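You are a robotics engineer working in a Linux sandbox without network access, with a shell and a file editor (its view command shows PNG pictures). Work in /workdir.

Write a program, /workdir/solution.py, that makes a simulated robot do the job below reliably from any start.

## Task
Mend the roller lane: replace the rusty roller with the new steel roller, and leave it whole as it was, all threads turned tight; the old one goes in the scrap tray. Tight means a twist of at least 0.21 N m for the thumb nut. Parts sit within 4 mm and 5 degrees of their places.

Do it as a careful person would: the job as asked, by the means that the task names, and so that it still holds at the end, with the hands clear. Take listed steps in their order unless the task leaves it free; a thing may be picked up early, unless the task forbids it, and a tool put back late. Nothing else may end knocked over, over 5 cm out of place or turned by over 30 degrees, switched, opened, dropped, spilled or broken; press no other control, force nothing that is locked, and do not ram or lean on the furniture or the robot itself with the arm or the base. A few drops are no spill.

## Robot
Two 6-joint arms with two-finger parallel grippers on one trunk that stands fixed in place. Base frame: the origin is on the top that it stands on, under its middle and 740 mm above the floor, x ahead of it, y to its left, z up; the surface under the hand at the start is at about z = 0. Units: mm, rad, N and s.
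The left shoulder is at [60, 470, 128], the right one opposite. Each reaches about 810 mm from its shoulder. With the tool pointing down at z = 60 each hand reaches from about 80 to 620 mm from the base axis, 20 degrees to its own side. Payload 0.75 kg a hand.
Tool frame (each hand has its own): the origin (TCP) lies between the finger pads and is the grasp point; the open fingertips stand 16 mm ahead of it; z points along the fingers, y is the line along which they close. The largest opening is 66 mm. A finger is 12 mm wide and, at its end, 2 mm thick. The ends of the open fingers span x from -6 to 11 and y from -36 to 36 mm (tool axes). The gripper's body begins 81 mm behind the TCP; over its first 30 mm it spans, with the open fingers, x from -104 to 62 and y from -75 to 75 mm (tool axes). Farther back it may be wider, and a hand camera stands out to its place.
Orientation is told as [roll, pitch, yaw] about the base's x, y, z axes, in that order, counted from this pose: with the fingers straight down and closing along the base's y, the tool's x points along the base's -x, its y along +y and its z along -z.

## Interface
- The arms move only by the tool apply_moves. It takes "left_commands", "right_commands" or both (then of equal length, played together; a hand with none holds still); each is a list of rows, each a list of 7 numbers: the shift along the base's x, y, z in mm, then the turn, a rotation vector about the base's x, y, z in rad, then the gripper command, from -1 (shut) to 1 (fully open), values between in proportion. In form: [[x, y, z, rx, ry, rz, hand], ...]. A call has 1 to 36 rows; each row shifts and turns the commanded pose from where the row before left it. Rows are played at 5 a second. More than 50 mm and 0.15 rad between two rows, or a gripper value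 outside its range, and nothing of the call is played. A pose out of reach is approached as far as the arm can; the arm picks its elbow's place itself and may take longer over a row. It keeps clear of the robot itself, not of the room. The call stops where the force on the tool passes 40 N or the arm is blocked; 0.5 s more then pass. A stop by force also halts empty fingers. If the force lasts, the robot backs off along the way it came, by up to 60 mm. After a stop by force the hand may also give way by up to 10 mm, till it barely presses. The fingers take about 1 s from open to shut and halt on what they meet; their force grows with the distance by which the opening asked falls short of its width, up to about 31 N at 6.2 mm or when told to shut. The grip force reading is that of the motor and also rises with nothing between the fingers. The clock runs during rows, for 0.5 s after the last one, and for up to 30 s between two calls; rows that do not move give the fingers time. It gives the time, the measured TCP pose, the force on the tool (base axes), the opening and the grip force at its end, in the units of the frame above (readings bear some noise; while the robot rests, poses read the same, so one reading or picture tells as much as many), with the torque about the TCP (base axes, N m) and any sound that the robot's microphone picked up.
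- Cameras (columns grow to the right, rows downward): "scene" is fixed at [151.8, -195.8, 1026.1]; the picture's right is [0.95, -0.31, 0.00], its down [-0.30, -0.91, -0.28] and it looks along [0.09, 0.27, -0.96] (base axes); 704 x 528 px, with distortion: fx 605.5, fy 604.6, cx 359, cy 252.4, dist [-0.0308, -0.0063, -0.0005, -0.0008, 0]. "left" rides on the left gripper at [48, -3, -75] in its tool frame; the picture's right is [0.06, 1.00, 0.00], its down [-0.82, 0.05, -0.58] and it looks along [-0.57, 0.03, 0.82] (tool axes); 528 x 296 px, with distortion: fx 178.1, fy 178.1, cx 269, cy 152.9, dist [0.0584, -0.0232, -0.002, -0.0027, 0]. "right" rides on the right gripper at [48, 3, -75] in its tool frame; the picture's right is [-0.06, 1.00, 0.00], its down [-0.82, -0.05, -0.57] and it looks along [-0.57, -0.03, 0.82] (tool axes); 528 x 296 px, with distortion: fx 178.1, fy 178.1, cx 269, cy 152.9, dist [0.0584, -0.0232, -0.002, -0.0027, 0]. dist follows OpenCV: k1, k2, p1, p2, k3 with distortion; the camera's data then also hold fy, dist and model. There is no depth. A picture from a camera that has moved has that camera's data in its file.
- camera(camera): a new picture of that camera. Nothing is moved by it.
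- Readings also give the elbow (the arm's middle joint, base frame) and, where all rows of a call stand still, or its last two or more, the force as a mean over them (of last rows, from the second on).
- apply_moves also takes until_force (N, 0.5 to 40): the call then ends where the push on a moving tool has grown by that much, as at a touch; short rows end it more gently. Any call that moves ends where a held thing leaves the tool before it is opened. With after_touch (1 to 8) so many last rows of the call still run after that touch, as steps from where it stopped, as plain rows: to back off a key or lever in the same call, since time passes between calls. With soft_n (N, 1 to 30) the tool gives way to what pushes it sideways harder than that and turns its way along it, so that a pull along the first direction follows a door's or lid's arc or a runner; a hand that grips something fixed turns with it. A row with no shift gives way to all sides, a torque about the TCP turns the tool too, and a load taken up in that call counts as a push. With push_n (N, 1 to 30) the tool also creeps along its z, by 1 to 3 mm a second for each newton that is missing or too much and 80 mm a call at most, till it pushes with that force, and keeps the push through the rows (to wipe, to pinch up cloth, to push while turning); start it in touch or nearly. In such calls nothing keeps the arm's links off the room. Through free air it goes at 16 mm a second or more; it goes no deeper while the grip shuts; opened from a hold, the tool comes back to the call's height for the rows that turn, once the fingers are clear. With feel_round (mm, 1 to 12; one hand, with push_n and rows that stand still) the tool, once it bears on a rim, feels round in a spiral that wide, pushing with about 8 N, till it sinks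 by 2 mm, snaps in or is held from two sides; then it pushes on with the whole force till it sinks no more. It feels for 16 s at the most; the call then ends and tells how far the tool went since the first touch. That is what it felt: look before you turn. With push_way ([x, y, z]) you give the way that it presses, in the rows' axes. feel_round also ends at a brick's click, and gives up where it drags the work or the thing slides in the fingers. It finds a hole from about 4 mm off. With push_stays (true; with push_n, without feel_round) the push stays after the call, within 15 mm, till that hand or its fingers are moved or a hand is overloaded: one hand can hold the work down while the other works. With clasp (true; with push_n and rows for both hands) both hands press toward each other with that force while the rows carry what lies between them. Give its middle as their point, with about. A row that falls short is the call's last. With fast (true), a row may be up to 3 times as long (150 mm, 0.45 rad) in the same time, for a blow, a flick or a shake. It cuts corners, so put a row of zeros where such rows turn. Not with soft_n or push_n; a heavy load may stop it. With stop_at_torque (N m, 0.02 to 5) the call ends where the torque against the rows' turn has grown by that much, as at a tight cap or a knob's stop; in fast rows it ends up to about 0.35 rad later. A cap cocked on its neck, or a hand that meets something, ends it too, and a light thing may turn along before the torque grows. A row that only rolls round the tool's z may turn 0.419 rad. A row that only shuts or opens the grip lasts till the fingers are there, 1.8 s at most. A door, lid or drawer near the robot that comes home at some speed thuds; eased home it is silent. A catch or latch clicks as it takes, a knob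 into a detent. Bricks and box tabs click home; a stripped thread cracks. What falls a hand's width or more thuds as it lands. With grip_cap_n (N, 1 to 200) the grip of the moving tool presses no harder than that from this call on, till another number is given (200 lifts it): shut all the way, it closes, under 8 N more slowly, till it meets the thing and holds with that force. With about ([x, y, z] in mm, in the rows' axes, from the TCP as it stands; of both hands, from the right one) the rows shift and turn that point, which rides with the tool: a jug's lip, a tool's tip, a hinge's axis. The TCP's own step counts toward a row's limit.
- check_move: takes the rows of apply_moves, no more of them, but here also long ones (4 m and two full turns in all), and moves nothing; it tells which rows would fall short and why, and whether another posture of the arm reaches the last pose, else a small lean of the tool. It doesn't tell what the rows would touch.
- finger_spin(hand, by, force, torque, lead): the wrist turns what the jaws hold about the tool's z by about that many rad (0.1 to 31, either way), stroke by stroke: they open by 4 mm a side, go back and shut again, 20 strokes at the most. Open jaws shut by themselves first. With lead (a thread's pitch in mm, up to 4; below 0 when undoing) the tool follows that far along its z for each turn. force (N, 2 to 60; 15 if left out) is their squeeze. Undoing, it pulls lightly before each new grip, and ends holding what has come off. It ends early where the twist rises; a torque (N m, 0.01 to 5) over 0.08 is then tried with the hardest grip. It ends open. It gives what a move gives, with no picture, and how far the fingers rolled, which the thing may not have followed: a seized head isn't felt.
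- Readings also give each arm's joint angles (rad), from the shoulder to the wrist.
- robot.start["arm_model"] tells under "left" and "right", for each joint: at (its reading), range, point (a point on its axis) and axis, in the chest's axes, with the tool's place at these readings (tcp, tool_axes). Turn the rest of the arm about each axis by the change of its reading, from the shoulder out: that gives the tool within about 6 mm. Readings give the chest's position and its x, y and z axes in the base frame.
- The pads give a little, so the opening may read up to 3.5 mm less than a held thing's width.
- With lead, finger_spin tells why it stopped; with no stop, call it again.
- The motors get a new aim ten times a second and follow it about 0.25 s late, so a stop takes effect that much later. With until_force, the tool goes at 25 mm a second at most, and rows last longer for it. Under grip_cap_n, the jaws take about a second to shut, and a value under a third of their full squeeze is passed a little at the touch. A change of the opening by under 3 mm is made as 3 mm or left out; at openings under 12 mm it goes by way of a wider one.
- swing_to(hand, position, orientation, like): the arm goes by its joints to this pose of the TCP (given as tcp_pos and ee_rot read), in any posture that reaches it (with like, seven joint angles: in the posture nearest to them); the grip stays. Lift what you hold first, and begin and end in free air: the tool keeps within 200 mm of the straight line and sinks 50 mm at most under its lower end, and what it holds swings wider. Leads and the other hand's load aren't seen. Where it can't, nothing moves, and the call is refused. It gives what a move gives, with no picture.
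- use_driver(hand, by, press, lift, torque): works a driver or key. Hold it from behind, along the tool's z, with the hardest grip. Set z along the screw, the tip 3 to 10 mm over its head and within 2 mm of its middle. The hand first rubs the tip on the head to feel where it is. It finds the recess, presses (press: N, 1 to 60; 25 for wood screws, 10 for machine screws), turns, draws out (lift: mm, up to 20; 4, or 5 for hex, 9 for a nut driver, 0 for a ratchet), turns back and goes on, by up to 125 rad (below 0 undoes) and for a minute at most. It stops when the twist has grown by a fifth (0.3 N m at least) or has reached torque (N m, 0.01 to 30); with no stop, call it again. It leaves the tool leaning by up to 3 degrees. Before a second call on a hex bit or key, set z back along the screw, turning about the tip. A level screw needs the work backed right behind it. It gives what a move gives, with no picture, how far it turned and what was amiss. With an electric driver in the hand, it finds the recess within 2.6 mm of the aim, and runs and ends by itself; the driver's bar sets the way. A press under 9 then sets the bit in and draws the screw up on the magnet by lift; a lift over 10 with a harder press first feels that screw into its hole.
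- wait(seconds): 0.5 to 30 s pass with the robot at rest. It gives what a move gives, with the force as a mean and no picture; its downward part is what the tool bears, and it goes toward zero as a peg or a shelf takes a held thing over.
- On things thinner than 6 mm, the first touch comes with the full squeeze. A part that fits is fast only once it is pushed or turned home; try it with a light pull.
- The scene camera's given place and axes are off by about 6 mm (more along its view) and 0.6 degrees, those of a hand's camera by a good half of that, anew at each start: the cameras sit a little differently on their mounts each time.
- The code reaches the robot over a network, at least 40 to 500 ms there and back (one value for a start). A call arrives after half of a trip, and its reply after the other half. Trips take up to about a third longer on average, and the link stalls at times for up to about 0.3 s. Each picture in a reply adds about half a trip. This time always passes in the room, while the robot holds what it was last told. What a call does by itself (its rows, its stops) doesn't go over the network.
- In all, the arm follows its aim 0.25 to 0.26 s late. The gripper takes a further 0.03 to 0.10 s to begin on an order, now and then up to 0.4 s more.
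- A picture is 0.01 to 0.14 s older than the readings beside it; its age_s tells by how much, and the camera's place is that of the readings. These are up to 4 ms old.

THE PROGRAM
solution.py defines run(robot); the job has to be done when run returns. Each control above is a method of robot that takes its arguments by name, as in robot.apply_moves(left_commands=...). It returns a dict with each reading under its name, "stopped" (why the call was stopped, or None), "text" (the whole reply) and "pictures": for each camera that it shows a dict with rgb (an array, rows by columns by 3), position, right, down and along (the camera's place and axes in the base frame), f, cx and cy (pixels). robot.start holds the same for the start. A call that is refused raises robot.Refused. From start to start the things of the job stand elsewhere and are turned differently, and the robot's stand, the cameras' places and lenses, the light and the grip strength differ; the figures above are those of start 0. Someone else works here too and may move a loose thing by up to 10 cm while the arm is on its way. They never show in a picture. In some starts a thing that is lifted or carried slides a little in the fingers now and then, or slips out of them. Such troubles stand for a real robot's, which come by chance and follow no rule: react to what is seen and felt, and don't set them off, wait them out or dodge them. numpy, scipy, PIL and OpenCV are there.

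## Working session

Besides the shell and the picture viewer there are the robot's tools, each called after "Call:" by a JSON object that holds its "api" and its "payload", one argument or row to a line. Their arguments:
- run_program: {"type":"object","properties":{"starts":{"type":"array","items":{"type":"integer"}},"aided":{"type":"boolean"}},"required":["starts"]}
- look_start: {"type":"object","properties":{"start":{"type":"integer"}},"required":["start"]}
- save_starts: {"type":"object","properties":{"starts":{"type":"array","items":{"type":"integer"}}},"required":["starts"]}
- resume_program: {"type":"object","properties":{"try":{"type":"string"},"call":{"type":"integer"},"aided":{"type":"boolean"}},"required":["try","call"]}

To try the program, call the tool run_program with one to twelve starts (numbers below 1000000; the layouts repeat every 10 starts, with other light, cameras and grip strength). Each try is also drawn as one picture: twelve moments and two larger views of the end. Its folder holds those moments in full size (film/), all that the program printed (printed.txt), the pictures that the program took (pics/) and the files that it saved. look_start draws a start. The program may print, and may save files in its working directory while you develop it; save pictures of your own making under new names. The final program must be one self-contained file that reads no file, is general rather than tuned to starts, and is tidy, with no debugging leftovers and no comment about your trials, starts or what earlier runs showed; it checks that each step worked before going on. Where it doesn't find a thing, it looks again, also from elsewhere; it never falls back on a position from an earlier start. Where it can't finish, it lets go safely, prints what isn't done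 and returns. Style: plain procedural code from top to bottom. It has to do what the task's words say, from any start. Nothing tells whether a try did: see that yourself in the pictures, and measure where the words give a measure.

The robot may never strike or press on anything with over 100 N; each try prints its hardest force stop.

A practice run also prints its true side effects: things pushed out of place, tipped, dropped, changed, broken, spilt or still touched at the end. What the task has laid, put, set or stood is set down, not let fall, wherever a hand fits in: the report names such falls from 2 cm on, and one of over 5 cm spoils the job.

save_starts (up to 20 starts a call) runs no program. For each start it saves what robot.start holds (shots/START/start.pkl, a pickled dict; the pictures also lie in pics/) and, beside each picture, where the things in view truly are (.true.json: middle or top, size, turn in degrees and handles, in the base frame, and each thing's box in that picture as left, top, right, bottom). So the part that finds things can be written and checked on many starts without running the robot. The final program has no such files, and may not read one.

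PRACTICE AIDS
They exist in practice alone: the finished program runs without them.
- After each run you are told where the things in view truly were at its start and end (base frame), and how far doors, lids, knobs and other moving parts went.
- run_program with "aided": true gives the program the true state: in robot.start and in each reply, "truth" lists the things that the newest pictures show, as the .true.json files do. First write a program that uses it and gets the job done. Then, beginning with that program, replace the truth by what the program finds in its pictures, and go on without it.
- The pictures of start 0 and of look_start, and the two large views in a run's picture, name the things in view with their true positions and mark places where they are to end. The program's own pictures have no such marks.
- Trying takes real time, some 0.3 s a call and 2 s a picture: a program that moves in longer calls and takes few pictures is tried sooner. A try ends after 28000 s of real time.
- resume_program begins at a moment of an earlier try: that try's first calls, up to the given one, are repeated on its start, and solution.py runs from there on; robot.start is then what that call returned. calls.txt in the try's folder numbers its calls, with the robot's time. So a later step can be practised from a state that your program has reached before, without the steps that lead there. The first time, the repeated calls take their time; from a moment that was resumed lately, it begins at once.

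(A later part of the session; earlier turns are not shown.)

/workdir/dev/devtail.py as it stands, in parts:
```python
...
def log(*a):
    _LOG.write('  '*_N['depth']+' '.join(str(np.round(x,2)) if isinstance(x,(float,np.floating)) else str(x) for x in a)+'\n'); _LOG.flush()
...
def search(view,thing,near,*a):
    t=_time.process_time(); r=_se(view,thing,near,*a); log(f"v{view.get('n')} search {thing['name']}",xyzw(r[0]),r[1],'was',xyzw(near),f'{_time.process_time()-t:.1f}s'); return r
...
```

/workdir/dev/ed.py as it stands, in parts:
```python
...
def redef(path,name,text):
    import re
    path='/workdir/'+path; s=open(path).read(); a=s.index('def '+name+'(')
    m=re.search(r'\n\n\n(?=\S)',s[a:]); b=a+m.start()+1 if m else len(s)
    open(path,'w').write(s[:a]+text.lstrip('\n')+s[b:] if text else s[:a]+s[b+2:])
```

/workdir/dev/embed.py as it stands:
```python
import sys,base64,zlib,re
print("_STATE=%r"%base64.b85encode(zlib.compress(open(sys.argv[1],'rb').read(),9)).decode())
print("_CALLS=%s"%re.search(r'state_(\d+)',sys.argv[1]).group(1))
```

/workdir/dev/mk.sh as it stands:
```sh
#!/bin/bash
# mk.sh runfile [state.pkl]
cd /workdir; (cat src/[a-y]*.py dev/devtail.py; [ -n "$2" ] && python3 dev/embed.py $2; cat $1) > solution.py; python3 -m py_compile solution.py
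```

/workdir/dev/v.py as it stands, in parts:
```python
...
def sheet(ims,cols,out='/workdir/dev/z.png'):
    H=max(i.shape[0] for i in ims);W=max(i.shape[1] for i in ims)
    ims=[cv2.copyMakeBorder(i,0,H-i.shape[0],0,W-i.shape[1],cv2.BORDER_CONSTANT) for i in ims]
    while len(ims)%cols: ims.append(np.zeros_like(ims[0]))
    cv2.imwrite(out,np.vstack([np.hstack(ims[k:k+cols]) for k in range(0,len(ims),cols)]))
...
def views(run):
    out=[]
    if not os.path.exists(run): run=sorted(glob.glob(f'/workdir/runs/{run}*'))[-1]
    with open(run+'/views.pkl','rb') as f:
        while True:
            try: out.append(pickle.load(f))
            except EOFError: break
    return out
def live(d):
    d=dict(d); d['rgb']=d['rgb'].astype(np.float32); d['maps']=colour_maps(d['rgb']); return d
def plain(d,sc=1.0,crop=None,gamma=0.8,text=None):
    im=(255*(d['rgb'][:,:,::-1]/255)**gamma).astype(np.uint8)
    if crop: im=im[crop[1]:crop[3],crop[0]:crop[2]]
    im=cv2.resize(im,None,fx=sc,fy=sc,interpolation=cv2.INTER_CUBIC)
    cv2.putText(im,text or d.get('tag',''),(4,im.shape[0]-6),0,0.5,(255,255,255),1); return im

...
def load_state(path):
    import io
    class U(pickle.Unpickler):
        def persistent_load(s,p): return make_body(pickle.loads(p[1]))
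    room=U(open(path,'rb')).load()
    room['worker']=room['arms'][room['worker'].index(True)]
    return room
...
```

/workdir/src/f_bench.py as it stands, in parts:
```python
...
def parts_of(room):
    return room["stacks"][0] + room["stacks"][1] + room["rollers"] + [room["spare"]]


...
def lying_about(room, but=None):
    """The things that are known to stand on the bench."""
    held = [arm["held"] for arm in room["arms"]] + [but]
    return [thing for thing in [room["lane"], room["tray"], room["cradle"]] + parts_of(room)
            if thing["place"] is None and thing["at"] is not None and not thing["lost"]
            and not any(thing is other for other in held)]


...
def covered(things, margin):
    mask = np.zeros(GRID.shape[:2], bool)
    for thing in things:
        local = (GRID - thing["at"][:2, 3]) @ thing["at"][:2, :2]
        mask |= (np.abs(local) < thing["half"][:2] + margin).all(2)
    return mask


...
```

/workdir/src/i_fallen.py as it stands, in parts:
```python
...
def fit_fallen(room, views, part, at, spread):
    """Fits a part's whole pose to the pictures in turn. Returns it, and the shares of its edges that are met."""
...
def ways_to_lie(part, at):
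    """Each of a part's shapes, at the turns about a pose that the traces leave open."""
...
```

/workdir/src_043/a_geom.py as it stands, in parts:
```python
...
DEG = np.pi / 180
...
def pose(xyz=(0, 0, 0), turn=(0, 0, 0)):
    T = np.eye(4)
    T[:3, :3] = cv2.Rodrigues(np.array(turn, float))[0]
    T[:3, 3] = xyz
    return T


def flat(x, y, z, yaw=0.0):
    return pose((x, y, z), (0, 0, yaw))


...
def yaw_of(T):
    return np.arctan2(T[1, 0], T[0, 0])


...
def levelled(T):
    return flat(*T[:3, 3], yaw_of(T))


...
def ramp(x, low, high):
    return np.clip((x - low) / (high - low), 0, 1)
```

```bash
cd /workdir; grep -n "" runs/044_start162/log.txt | sed -n '/CHECKPOINT 981/,/before 11/p' | grep -v "locate lane" | cut -c1-230 | sed -n 8,75p; ls -la --time-style=full-iso runs/044_start162 | head
```

```text
160:    views_round [471.5 673.2   6.  -61.2] [c983]
165:    match 5 [473. 676.   4.  -0.  -0. -61.] 0.79
166:    views_round [473.4 675.9   3.7 -61.1] [c993]
171:    match 9 [474. 673.   4.  -0.   0. -62.] 0.87
172:    v57 recognise True lie 0 [474. 676.   4.  25.   0. -61.] TRUE None
173:      shares {0: 0.94, 1: 0.9}
174:  pick_up_fallen left near keeper bar [0. 0. 0. 0.] [c1001]
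175:    v58 recognise True lie 0 [473. 674.   4.  25.  -0. -60.] TRUE None
176:      shares {0: 0.48, 1: 0.0}
177:    v59 recognise True lie 0 [473. 675.   5.  26.  -0. -61.] TRUE None
178:      shares {0: 0.71, 1: 0.0}
179:    settle 2 [ 0.2 -0.   0.4  0.1  0.1 -0.3]
180:    lower 22.9(-12.4,-5.8):0 20.2(-11.3,-5.4):1 17.4(-10.5,-4.9):2 14.8(-9.6,-4.6):2 12.3(-8.8,-4.1):2 9.5(-7.7,-3.6):2 6.9(-6.9,-2.9):2 5.7(-5.7,-2.6):7 5.6(-5.5,-2.4):11
181:  TROUBLE pick_up_fallen the near keeper bar leaves the fingers no room
182:TROUBLE put_right the near keeper bar leaves the fingers no room
183:CHECKPOINT 1019 put_right near keeper bar t 1409.0 cpu 28
184:put_right near keeper bar [c1019]
185:  find_fallen near keeper bar [c1019]
186:    find_again left lane [c1020]
187:      inspect left lane [c1020]
188:        v60 search lane [335.1 219.1   0.  -97. ] 0.48 was [335.1 219.1   0.  -95. ] 0.6s
190:       -> True
191:    views_round [473.5 674.6   4.9 -61.4] [c1023]
196:    match 5 [474. 673.   4.   0.   0. -61.] 0.79
197:    views_round [473.9 672.8   3.7 -61.1] [c1033]
202:    match 9 [473. 674.   4.  -0.   0. -61.] 0.88
203:    v69 recognise True lie 0 [473. 676.   3.  19.   0. -61.] TRUE None
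204:      shares {0: 0.93, 1: 0.91}
205:  pick_up_fallen left near keeper bar [0. 0. 0. 0.] [c1041]
206:    v70 recognise True lie 0 [473. 675.   4.  18.  -0. -62.] TRUE None
207:      shares {0: 0.66, 1: 0.0}
208:    v71 recognise True lie 0 [474. 674.   5.  21.  -1. -62.] TRUE None
209:      shares {0: 0.65, 1: 0.0}
210:    settle 2 [ 0.6 -0.8  0.  -0.1  0.1 -0.2]
211:    lower 27.4(-10.3,-4.1):2 26.2(-9.0,-3.5):4 22.7(-8.4,-2.3):2 20.6(-7.5,-1.8):2 19.1(-6.5,-1.5):3 16.7(-6.4,-1.4):3 12.8(-5.9,-1.3):2 10.7(-5.3,-0.9):1 7.6(-4.3,-0.6):2 5.1(-3.7,-0.2):2 4.6(-3.1,-0.0):6 4.4(-2.9,0.1):12
212:    grip 0 F=[-8.6, -4.4, 7.6] T=[-0.16, 0.22, 0.0] o=19.0 g=33.2
213:    lift left near keeper bar 150.0 [c1062]
214:      STOPPED stopped in row 15 (left hand): the held thing left the tool; the commanded pose is now the measured one
215:    TROUBLE lift the near keeper bar slipped out of the fingers
216:  TROUBLE pick_up_fallen the near keeper bar slipped out of the fingers
217:TROUBLE put_right the near keeper bar slipped out of the fingers
218:grip 12.0 F=[1.2, -0.4, 0.2] T=[-0.05, 0.15, 0.02] o=11.9 g=0.0
219:CHECKPOINT 1066 put_right near keeper bar t 1487.0 cpu 35
220:put_right near keeper bar [c1066]
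221:  find_fallen near keeper bar [c1066]
222:    find_again left lane [c1067]
223:      inspect left lane [c1067]
224:        v72 search lane [337.6 219.2   0.  -93.2] 0.48 was [334.6 219.2   0.  -95.2] 0.6s
226:       -> True
227:    views_round [441.6 655.6  99.5 -62. ] [c1070]
232:    match 5 [453. 664.   4.   0.  -0. -61.] 0.79
233:    views_round [452.8 664.2   4.  -61.5] [c1080]
238:    match 9 [452. 665.   3.  -0.   0. -61.] 0.87
239:    v81 recognise True lie 0 [452. 661.   4.  14.  -0. -61.] TRUE None
240:      shares {0: 0.91, 1: 0.9}
241:  pick_up_fallen left near keeper bar [12.4  0.   0.   0. ] [c1088]
242:    v82 recognise True lie 0 [452. 661.   4.  14.  -0. -62.] TRUE None
243:      shares {0: 0.73, 1: 0.0}
244:    v83 recognise True lie 0 [453. 661.   4.  15.  -0. -62.] TRUE None
245:      shares {0: 0.71, 1: 0.0}
246:    settle 2 [-0.  -0.   0.4 -0.   0.1  0.1]
247:    lower 26.4(-5.7,-3.3):4 23.7(-5.6,-3.3):3 21.5(-5.0,-3.2):3 19.4(-4.2,-2.8):3 16.6(-3.8,-2.7):3 13.9(-3.5,-2.9):3 10.3(-3.6,-2.9):4 8.5(-3.4,-2.8):3 6.4(-1.8,-2.1):4 5.1(-0.9,-1.7):6 3.3(0.7,-1.2):4 3.2(0.9,-1.1):10
248:    grip 0 F=[-5.0, -2.3, 7.0] T=[-0.19, 0.24, 0.02] o=19.0 g=33.2
249:    lift left near keeper bar 150.0 [c1109]
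250:      v84 hold ok 0.94/136 [1.8 0.1 1.6 0.4 0.2 0.1]
251:  put_on_bench left [c1113]
252:    share_bench [c1113]
253:    set_down left [520. 590.   6. -60.] [c1113]
total 89420
drwxr-xr-x   4 agent agent     4096 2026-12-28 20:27:41.289858794 +0000 .
drwxr-xr-x 150 agent agent     4096 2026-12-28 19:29:04.169710447 +0000 ..
-rw-r--r--   1 agent agent    34797 1970-01-01 00:00:00.000000000 +0000 calls.txt
drwxr-xr-x   2 agent agent     4096 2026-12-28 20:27:40.997858781 +0000 film
-rw-r--r--   1 agent agent  1229434 1970-01-01 00:00:00.000000000 +0000 film.png
-rw-r--r--   1 agent agent  3052316 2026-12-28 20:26:25.293855588 +0000 fits.pkl
-rw-r--r--   1 agent agent    37599 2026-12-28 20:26:51.965856713 +0000 log.txt
drwxr-xr-x   2 agent agent    12288 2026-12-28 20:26:25.155951970 +0000 pics
-rw-r--r--   1 agent agent      164 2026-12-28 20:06:06.605804186 +0000 printed.txt
```

```bash
cd /workdir; cp src/i_fallen.py /tmp/i_old.py; cat > dev/e1.py <<'E'
exec(open('/workdir/dev/ed.py').read())
redef('src/i_fallen.py','recognise','''
def lies_flat(room, part, at):
    """Whether a long part is low and level, with nothing near by that it could lean on."""
    touching = covered([dict(part, at=levelled(at))], 8) & covered(lying_about(room, part), 0)
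    return part["half"][0] > 50 and at[2, 3] < 22 and abs(at[2, 0]) < 0.04 and not touching.any()


def recognise(room, views, part, guesses, scales):
    """Gives a part that of the guessed shapes and poses which fits the pictures best. Returns whether it fits well."""
    rolling = 1e-4 if part["kind"] == "roller" else 0.25
    fits = []
    for each, at in guesses:
        spread = np.array([10, 6, 8, rolling, 0.06, 0.04] if part["half"][0] > 50 else [6, 6, 8, 0.2, 0.2, 0.3])
        if lies_flat(room, part, at):
            at, spread[2:5] = flat(*at[:2, 3], each["half"][2], yaw_of(at)), [2, 0.01, 0.01]
        for scale in scales:
            at, share, lengthwise = fit_fallen(room, views, dict(part, **each), at, scale * spread)
        off_bench = ramp(abs(at[2, 3] - each["half"][2]), 1.5, 6)
        fits.append((share + 0.5 * lengthwise - 0.3 * (1 - at[2, 2]) - 0.15 * off_bench, share, each, at))
    _, share, each, at = max(fits, key=lambda entry: entry[0])
    if share < min(part["share"], 0.36):
        return False
    part.update(each, at=at)
    return True
''')
E
python3 dev/e1.py
cat > dev/t6.py <<'E'
exec(open('/workdir/dev/v.py').read())
import re
old={}
src=''.join(open(f).read() for f in sorted(glob.glob('/workdir/src_043/[a-y]*.py'))); exec(src,old)
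def eul(T): return np.round(np.r_[T[:3,3],Rotation.from_matrix(T[:3,:3]).as_euler('xyz')/DEG]).astype(int).tolist()
def one(f):
    d=os.path.dirname(f); L=open(f).read().split('\n'); out=[]; V=None; cp=name=None
    for i,l in enumerate(L):
        m=re.search(r'CHECKPOINT (\d+) put_right (.*?) t ',l)
        if m: cp,name=m.group(1),m.group(2)
        m=re.search(r'match \d+ \[(.*?)\]',l)
        if m and 'recognise' in L[i+1] and 'nut' not in name:
            g=np.array(m.group(1).split(),float); n=int(re.search(r'v(\d+)',L[i+1]).group(1))
            k=0
            while 'locate' in L[i-1-k]: k+=1
            V=V or views(d); vs=[live(v) for v in V[n-k+1:n+1]]
            o=next((re.search(r'o=([\d.]+)',x).group(1) for x in L[i:i+22] if 'grip 0' in x),None)
            guess=pose(g[:3]); guess[:3,:3]=Rotation.from_euler('xyz',g[3:]*DEG).as_matrix()
            s=f'{d[5:]} {name} o={o} guess {eul(guess)}'
            for ns in (old,globals()):
                r=load_state(f'{d}/state_{cp}.pkl'); part=[p for p in parts_of(r) if p['name']==name][0]; part['lost']=True
                for a in r['arms']: a['held']=None
                sh={}; ff=ns['fit_fallen']
                def spy(room,views,part,at,spread):
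                    x=ff(room,views,part,at,spread); sh[part['lie']]=max(sh.get(part['lie'],0),round(float(x[1]+.5*x[2]),2)); return x
                ns['fit_fallen']=spy
                ok=ns['recognise'](r,vs,part,ways_to_lie(part,guess),(1,0.5)); ns['fit_fallen']=ff
                s+=f"\n      {ok} lie {part['lie']} {eul(part['at'])} {sh}"+(' FLAT' if ns is not old and lies_flat(r,part,guess) else '')
            out.append(s)
    return out
from multiprocessing import Pool
with Pool(2) as p:
    for o in p.imap(one,sorted(glob.glob('runs/04[0-4]*/log.txt'))):
        for s in o: print(s,flush=True)
E
timeout 560 python3 dev/t6.py 2>&1 | cut -c1-150
```

```text
040_start130 near guide rail o=17.7 guess [390, 528, 12, 0, 1, -48]
      True lie 0 [388, 525, 12, -1, 0, -49] {0: 1.42, 1: 1.03}
      True lie 0 [388, 525, 12, -1, 0, -49] {0: 1.42, 1: 0.89} FLAT
040_start130 far guide rail o=25.8 guess [327, 372, 11, 0, 0, -43]
      True lie 1 [324, 370, 8, 2, 0, -44] {0: 1.23, 1: 1.26}
      True lie 1 [324, 370, 8, 1, 0, -44] {0: 0.67, 1: 1.27} FLAT
040_start130 far guide rail o=17.7 guess [366, 318, 20, 0, 0, -45]
      True lie 0 [369, 318, 12, 0, 0, -45] {0: 1.42, 1: 0.99}
      True lie 0 [369, 318, 12, 0, 0, -45] {0: 1.42, 1: 0.73} FLAT
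040_start131 near guide rail o=17.7 guess [523, 493, 36, 0, 0, -68]
      True lie 0 [524, 495, 25, -1, 0, -69] {0: 1.36, 1: 1.0}
      True lie 0 [524, 495, 25, -1, 0, -69] {0: 1.36, 1: 1.0}
040_start131 far guide rail o=17.7 guess [454, 452, 20, 0, 0, -56]
      True lie 0 [450, 455, 13, -1, 0, -56] {0: 1.42, 1: 1.06}
      True lie 0 [450, 455, 13, 0, 0, -56] {0: 1.42, 1: 0.79} FLAT
040_start132 near guide rail o=17.7 guess [239, 234, 84, 0, 0, -95]
      True lie 0 [241, 233, 75, -1, 0, -95] {0: 1.31, 1: 0.96}
      True lie 0 [241, 233, 75, -1, 0, -95] {0: 1.31, 1: 0.96}
040_start132 far guide rail o=17.7 guess [322, 435, 56, 0, -10, -107]
      True lie 0 [321, 439, 54, 3, -14, -109] {0: 1.4, 1: 1.06}
      True lie 0 [321, 439, 54, 3, -14, -109] {0: 1.4, 1: 1.06}
040_start133 near guide rail o=17.6 guess [303, 616, 18, 0, 0, -110]
      True lie 0 [302, 612, 13, -1, 0, -110] {0: 1.4, 1: 1.02}
      True lie 0 [302, 612, 13, -1, 0, -110] {0: 1.4, 1: 0.71} FLAT
040_start133 far guide rail o=25.7 guess [368, 428, 13, 0, 0, -70]
      True lie 1 [371, 431, 10, -3, 0, -70] {0: 1.19, 1: 1.21}
      True lie 1 [371, 431, 11, -1, 0, -70] {0: 0.54, 1: 1.22} FLAT
040_start133 far guide rail o=25.7 guess [390, 387, 6, 0, 0, -48]
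      True lie 1 [385, 386, 11, -4, 0, -48] {0: 1.23, 1: 1.23}
      True lie 1 [385, 386, 11, -1, 0, -48] {0: 0.58, 1: 1.22}
040_start133 far guide rail o=17.6 guess [403, 402, 12, 0, 0, -47]
      True lie 0 [398, 401, 14, -1, 0, -47] {0: 1.37, 1: 1.05}
      True lie 0 [398, 401, 14, 0, 0, -47] {0: 1.37, 1: 0.72} FLAT
040_start135 near guide rail o=17.7 guess [211, 181, 77, 0, 1, -74]
      True lie 0 [212, 184, 75, 0, 0, -74] {0: 1.23, 1: 0.91}
      True lie 0 [212, 184, 75, 0, 0, -74] {0: 1.23, 1: 0.91}
040_start136 near guide rail o=25.7 guess [222, 216, 69, 0, 0, -100]
      True lie 1 [221, 215, 69, 0, 0, -99] {0: 1.16, 1: 1.19}
      True lie 1 [221, 215, 69, 0, 0, -99] {0: 1.16, 1: 1.19}
040_start136 near guide rail o=17.8 guess [455, 553, 20, 0, 0, -24]
      True lie 0 [456, 555, 12, 0, 0, -24] {0: 1.41, 1: 1.0}
      True lie 0 [456, 555, 12, 0, 0, -24] {0: 1.41, 1: 0.66} FLAT
040_start136 far guide rail o=17.8 guess [449, 198, 20, 0, 0, -101]
      True lie 0 [451, 200, 11, -1, 0, -102] {0: 1.38, 1: 1.09}
      True lie 0 [451, 200, 11, 0, 0, -102] {0: 1.39, 1: 0.76} FLAT
040_start136 near guide rail o=17.8 guess [511, 518, 20, 0, 0, -30]
      True lie 0 [513, 520, 13, -1, 0, -30] {0: 1.4, 1: 1.01}
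      True lie 0 [513, 520, 13, 0, 0, -30] {0: 1.41, 1: 0.74} FLAT
040_start137 near guide rail o=25.8 guess [458, 509, 4, 0, 0, -53]
      True lie 1 [454, 508, 9, -1, 0, -53] {0: 1.16, 1: 1.19}
      True lie 1 [454, 508, 9, 0, 0, -53] {0: 0.55, 1: 1.2} FLAT
040_start137 near guide rail o=25.5 guess [449, 679, 11, 0, 0, 9]
      True lie 1 [450, 684, 9, 0, 0, 10] {0: 1.27, 1: 1.28}
      True lie 1 [450, 684, 9, 0, 0, 10] {0: 0.52, 1: 1.25} FLAT
040_start137 near guide rail o=25.8 guess [449, 679, 12, 0, 0, 9]
      True lie 1 [450, 684, 8, 0, 0, 9] {0: 0.92, 1: 1.25}
      True lie 1 [450, 684, 8, 0, 0, 9] {0: 0.52, 1: 1.25} FLAT
040_start137 near guide rail o=17.7 guess [454, 662, 12, 0, 0, 10]
      True lie 0 [454, 661, 12, -1, 0, 9] {0: 1.42, 1: 0.99}
      True lie 0 [454, 661, 12, 0, 0, 9] {0: 1.42, 1: 0.67} FLAT
040_start137 far guide rail o=25.5 guess [387, 266, 4, 0, 0, -86]
      True lie 1 [383, 271, 10, -1, 0, -86] {0: 1.17, 1: 1.21}
      True lie 1 [383, 271, 10, -1, 0, -86] {0: 1.17, 1: 1.21}
040_start137 far guide rail o=17.7 guess [387, 367, 20, 0, 0, -54]
      True lie 0 [386, 369, 14, 0, 0, -54] {0: 1.4, 1: 1.04}
      True lie 0 [386, 369, 14, 0, 0, -54] {0: 1.4, 1: 0.7} FLAT
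040_start138 near guide rail o=17.4 guess [22, 203, 13, 0, 0, -130]
      True lie 0 [18, 202, 12, 0, 0, -130] {0: 1.41, 1: 0.89}
      True lie 0 [18, 202, 12, 0, 0, -130] {0: 1.41, 1: 0.7} FLAT
040_start138 far guide rail o=17.7 guess [373, 291, 84, 0, 0, -94]
      True lie 0 [372, 290, 74, -1, 0, -94] {0: 1.3, 1: 0.95}
      True lie 0 [372, 290, 74, -1, 0, -94] {0: 1.3, 1: 0.95}
040_start139 near guide rail o=17.8 guess [289, 623, 20, 0, 0, -110]
      True lie 0 [290, 619, 12, 0, 0, -110] {0: 1.36, 1: 0.98}
      True lie 0 [290, 619, 12, -1, 0, -110] {0: 1.36, 1: 0.69} FLAT
040_start139 far guide rail o=17.8 guess [468, 345, 81, 0, 0, -121]
      True lie 0 [468, 344, 74, -1, 0, -121] {0: 1.29, 1: 0.93}
      True lie 0 [468, 344, 74, -1, 0, -121] {0: 1.29, 1: 0.93}
041_start134 near guide rail o=17.8 guess [148, 129, 83, 0, 0, -66]
      True lie 0 [150, 129, 74, 1, 0, -66] {0: 1.25, 1: 0.88}
      True lie 0 [150, 129, 74, 1, 0, -66] {0: 1.25, 1: 0.88}
041_start135 near guide rail o=17.7 guess [210, 182, 76, 0, 0, -74]
      True lie 0 [213, 183, 75, 0, 0, -74] {0: 1.23, 1: 0.93}
      True lie 0 [213, 183, 75, 0, 0, -74] {0: 1.23, 1: 0.93}
041_start140 near guide rail o=25.7 guess [354, 297, 12, 0, 0, -68]
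      True lie 1 [352, 296, 11, -4, 0, -67] {0: 0.86, 1: 1.27}
      True lie 1 [352, 296, 11, -4, 0, -67] {0: 0.86, 1: 1.27}
041_start140 near guide rail o=25.7 guess [450, 541, 4, 0, 0, -25]
      True lie 1 [448, 540, 9, -3, 0, -24] {0: 1.28, 1: 1.3}
      True lie 1 [448, 540, 9, -1, 0, -24] {0: 0.54, 1: 1.27} FLAT
041_start140 near guide rail o=17.8 guess [454, 558, 21, 0, 0, -23]
      True lie 0 [455, 559, 13, 0, 0, -23] {0: 1.39, 1: 1.02}
      True lie 0 [455, 559, 13, 0, 0, -23] {0: 1.39, 1: 0.69} FLAT
041_start140 far guide rail o=25.8 guess [393, 377, 13, 0, 0, -60]
      True lie 1 [393, 380, 10, -2, 0, -61] {0: 1.22, 1: 1.26}
      True lie 1 [393, 380, 9, 0, 0, -61] {0: 0.58, 1: 1.26} FLAT
041_start140 far guide rail o=17.8 guess [387, 309, 20, 0, 0, -63]
      True lie 0 [389, 308, 14, 0, 0, -62] {0: 1.4, 1: 1.06}
      True lie 0 [389, 308, 14, 0, 0, -62] {0: 1.4, 1: 0.74} FLAT
041_start141 near guide rail o=17.2 guess [533, 608, 12, 0, 0, -46]
      True lie 0 [529, 607, 13, 0, 0, -47] {0: 1.42, 1: 1.06}
      True lie 0 [529, 607, 13, 0, 0, -47] {0: 1.42, 1: 1.06}
041_start141 far guide rail o=17.6 guess [442, 458, 12, 0, 0, -40]
      True lie 0 [442, 459, 12, 0, 0, -39] {0: 1.41, 1: 1.0}
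      True lie 0 [442, 459, 12, 0, 0, -39] {0: 1.41, 1: 0.68} FLAT
041_start142 near guide rail o=25.7 guess [308, 282, 70, 0, 0, -80]
      True lie 1 [307, 282, 70, -2, 0, -81] {0: 1.11, 1: 1.16}
      True lie 1 [307, 282, 70, -2, 0, -81] {0: 1.11, 1: 1.16}
041_start142 near guide rail o=17.6 guess [354, 598, 18, 0, 0, 43]
      True lie 0 [354, 599, 11, 1, 0, 43] {0: 1.37, 1: 0.95}
      True lie 0 [354, 599, 11, 1, 0, 43] {0: 1.38, 1: 0.71} FLAT
041_start142 far guide rail o=25.7 guess [351, 417, 54, 0, -14, -130]
      True lie 1 [345, 419, 55, 11, -15, -131] {0: 0.76, 1: 1.2}
      True lie 1 [345, 419, 55, 11, -15, -131] {0: 0.76, 1: 1.2}
041_start142 far guide rail o=26.1 guess [356, 593, 11, 0, 0, 38]
      True lie 1 [353, 599, 9, -14, 0, 39] {0: 1.16, 1: 1.22}
      True lie 1 [353, 600, 9, -1, 1, 39] {0: 0.58, 1: 1.04} FLAT
041_start142 far guide rail o=17.6 guess [364, 582, 20, 0, 0, 38]
      True lie 0 [367, 583, 11, 0, 0, 38] {0: 1.34, 1: 0.99}
      True lie 0 [367, 583, 11, 0, 0, 38] {0: 1.35, 1: 0.66} FLAT
041_start143 near guide rail o=17.6 guess [198, 189, 84, 0, 0, -76]
      True lie 0 [199, 188, 75, 0, 0, -77] {0: 1.31, 1: 0.94}
      True lie 0 [199, 188, 75, 0, 0, -77] {0: 1.31, 1: 0.94}
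041_start143 far guide rail o=17.8 guess [418, 425, 20, 0, 0, -72]
      True lie 0 [418, 424, 13, 0, 0, -72] {0: 1.42, 1: 1.07}
      True lie 0 [418, 424, 13, 0, 0, -72] {0: 1.42, 1: 0.69} FLAT
042_start1040 near keeper bar o=17.7 guess [601, 511, 6, 0, -1, 122]
      True lie 0 [600, 513, 6, 0, 0, 122] {0: 1.37, 1: 0.99}
      True lie 0 [600, 513, 6, -1, 0, 122] {0: 1.37, 1: 0.87} FLAT
042_start1040 near guide rail o=17.7 guess [448, 492, 21, 0, -1, -61]
      True lie 0 [450, 492, 13, -1, 0, -61] {0: 1.41, 1: 1.07}
      True lie 0 [450, 492, 13, -1, 0, -61] {0: 1.41, 1: 0.72} FLAT
042_start1042 new roller o=31.0 guess [16, 52, 58, 0, 24, -51]
      False lie 0 [-44, 293, 30, 0, 0, -90] {0: 0.28}
      False lie 0 [-44, 293, 30, 0, 0, -90] {0: 0.28}
042_start1042 new roller o=31.0 guess [374, -84, 36, 0, 0, 0]
      True lie 0 [368, -88, 35, 0, 1, 3] {0: 0.76}
      True lie 0 [368, -88, 35, 0, 1, 3] {0: 0.76}
042_start135 far guide rail o=17.7 guess [376, 227, 84, 0, 0, -74]
      True lie 0 [376, 230, 76, 0, 0, -74] {0: 1.17, 1: 0.9}
      True lie 0 [376, 230, 76, 0, 0, -74] {0: 1.17, 1: 0.9}
042_start135 near guide rail o=17.7 guess [398, 636, 20, 0, 0, -68]
      True lie 0 [398, 636, 13, -1, 0, -67] {0: 1.39, 1: 1.09}
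      True lie 0 [398, 636, 13, -1, 0, -67] {0: 1.39, 1: 0.71} FLAT
043_start155 far guide rail o=17.9 guess [387, 243, 84, 0, 0, -73]
      True lie 0 [386, 245, 74, -3, 0, -74] {0: 1.15, 1: 0.88}
      True lie 0 [386, 245, 74, -3, 0, -74] {0: 1.15, 1: 0.88}
043_start155 near keeper bar o=17.9 guess [222, 195, 58, 0, 1, -73]
      True lie 0 [223, 196, 55, 1, 0, -74] {0: 1.06, 1: 0.79}
      True lie 0 [223, 196, 55, 1, 0, -74] {0: 1.06, 1: 0.79}
043_start156 near keeper bar o=17.4 guess [237, 704, 4, 0, 0, 52]
      True lie 0 [237, 702, 4, -1, 0, 52] {0: 1.41, 1: 1.33}
      True lie 0 [237, 702, 4, 0, 0, 52] {0: 1.41, 1: 0.71} FLAT
043_start162 far guide rail o=25.2 guess [355, 536, 4, 0, 0, -59]
      True lie 1 [350, 533, 8, 1, -1, -59] {0: 0.87, 1: 1.26}
      True lie 1 [350, 533, 8, 0, -1, -59] {0: 0.58, 1: 1.26} FLAT
043_start162 far guide rail o=25.2 guess [119, 102, 12, 0, 0, 73]
      True lie 1 [121, 99, 8, 0, 0, 73] {0: 0.81, 1: 1.26}
      True lie 1 [121, 99, 8, 0, 0, 73] {0: 0.59, 1: 1.25} FLAT
043_start162 far guide rail o=25.2 guess [122, 97, 4, 0, 0, 73]
      True lie 1 [122, 103, 7, 0, 0, 73] {0: 0.98, 1: 1.24}
      True lie 1 [122, 103, 7, 0, 0, 73] {0: 0.65, 1: 1.24} FLAT
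044_start162 far guide rail o=25.5 guess [166, 157, 12, 0, 0, -107]
      True lie 1 [170, 159, 8, -4, 0, -107] {0: 1.19, 1: 1.24}
      True lie 1 [170, 159, 8, -4, 0, -107] {0: 1.19, 1: 1.24}
044_start162 far guide rail o=17.7 guess [154, 169, 13, 0, 0, -108]
      True lie 0 [151, 167, 12, 0, 0, -107] {0: 1.42, 1: 0.95}
      True lie 0 [151, 167, 12, 0, 0, -107] {0: 1.42, 1: 0.65} FLAT
044_start162 near keeper bar o=None guess [474, 673, 4, 0, 0, -62]
      True lie 0 [472, 675, 4, 13, 0, -61] {0: 1.39, 1: 1.15}
      True lie 0 [472, 675, 5, 0, 0, -61] {0: 1.24, 1: 1.06} FLAT
044_start162 near keeper bar o=19.0 guess [473, 674, 4, 0, 0, -61]
      True lie 0 [473, 676, 5, 22, 0, -61] {0: 1.36, 1: 1.1}
      True lie 0 [472, 675, 6, 0, 0, -61] {0: 1.21, 1: 1.08} FLAT
044_start162 near keeper bar o=19.0 guess [452, 665, 3, 0, 0, -61]
      True lie 0 [452, 662, 3, 15, 0, -61] {0: 1.34, 1: 1.14}
      True lie 0 [452, 661, 4, 0, 0, -61] {0: 1.15, 1: 1.04} FLAT
```

```bash
cd /workdir; cat > dev/t7.py <<'E'
exec(open('/workdir/dev/v.py').read())
V=views('044'); F=fits('044')
sheet([plain(V[n],1.3) for n in (45,46,54,56,57,59)],2)
E
python3 dev/t7.py
```

```text
(no output)
```

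View /workdir/dev/z.png

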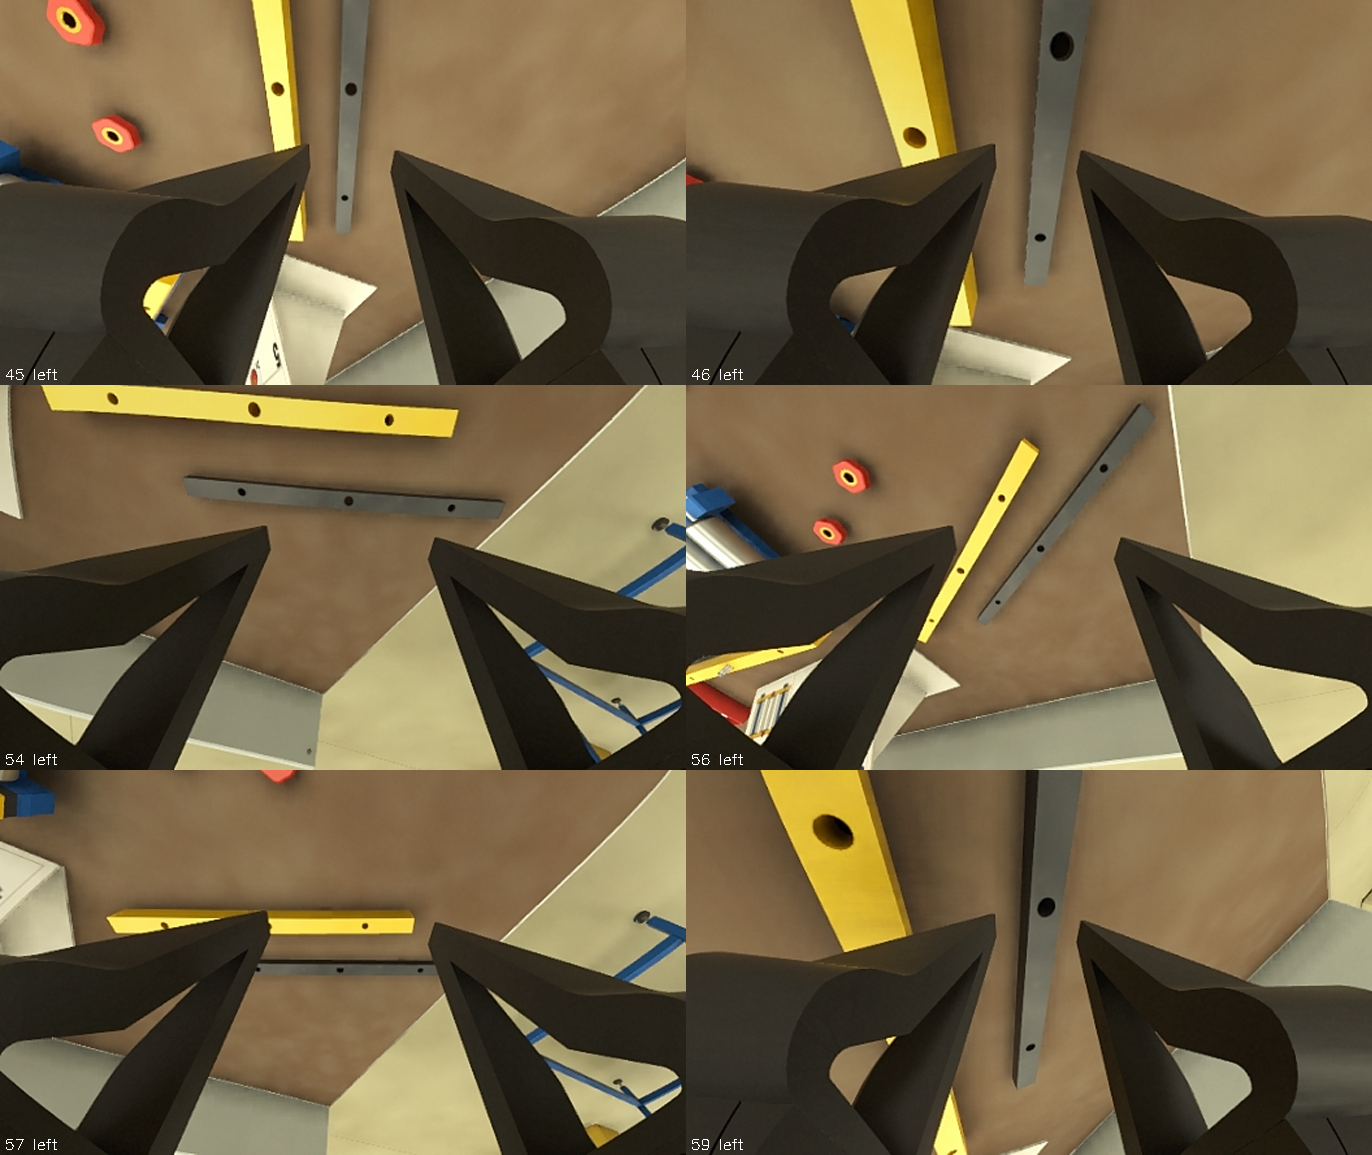

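```bash
cd /workdir; dev/mk.sh dev/empty.py; awk 'length>125' src/*.py | wc -l
```

```text
0
```

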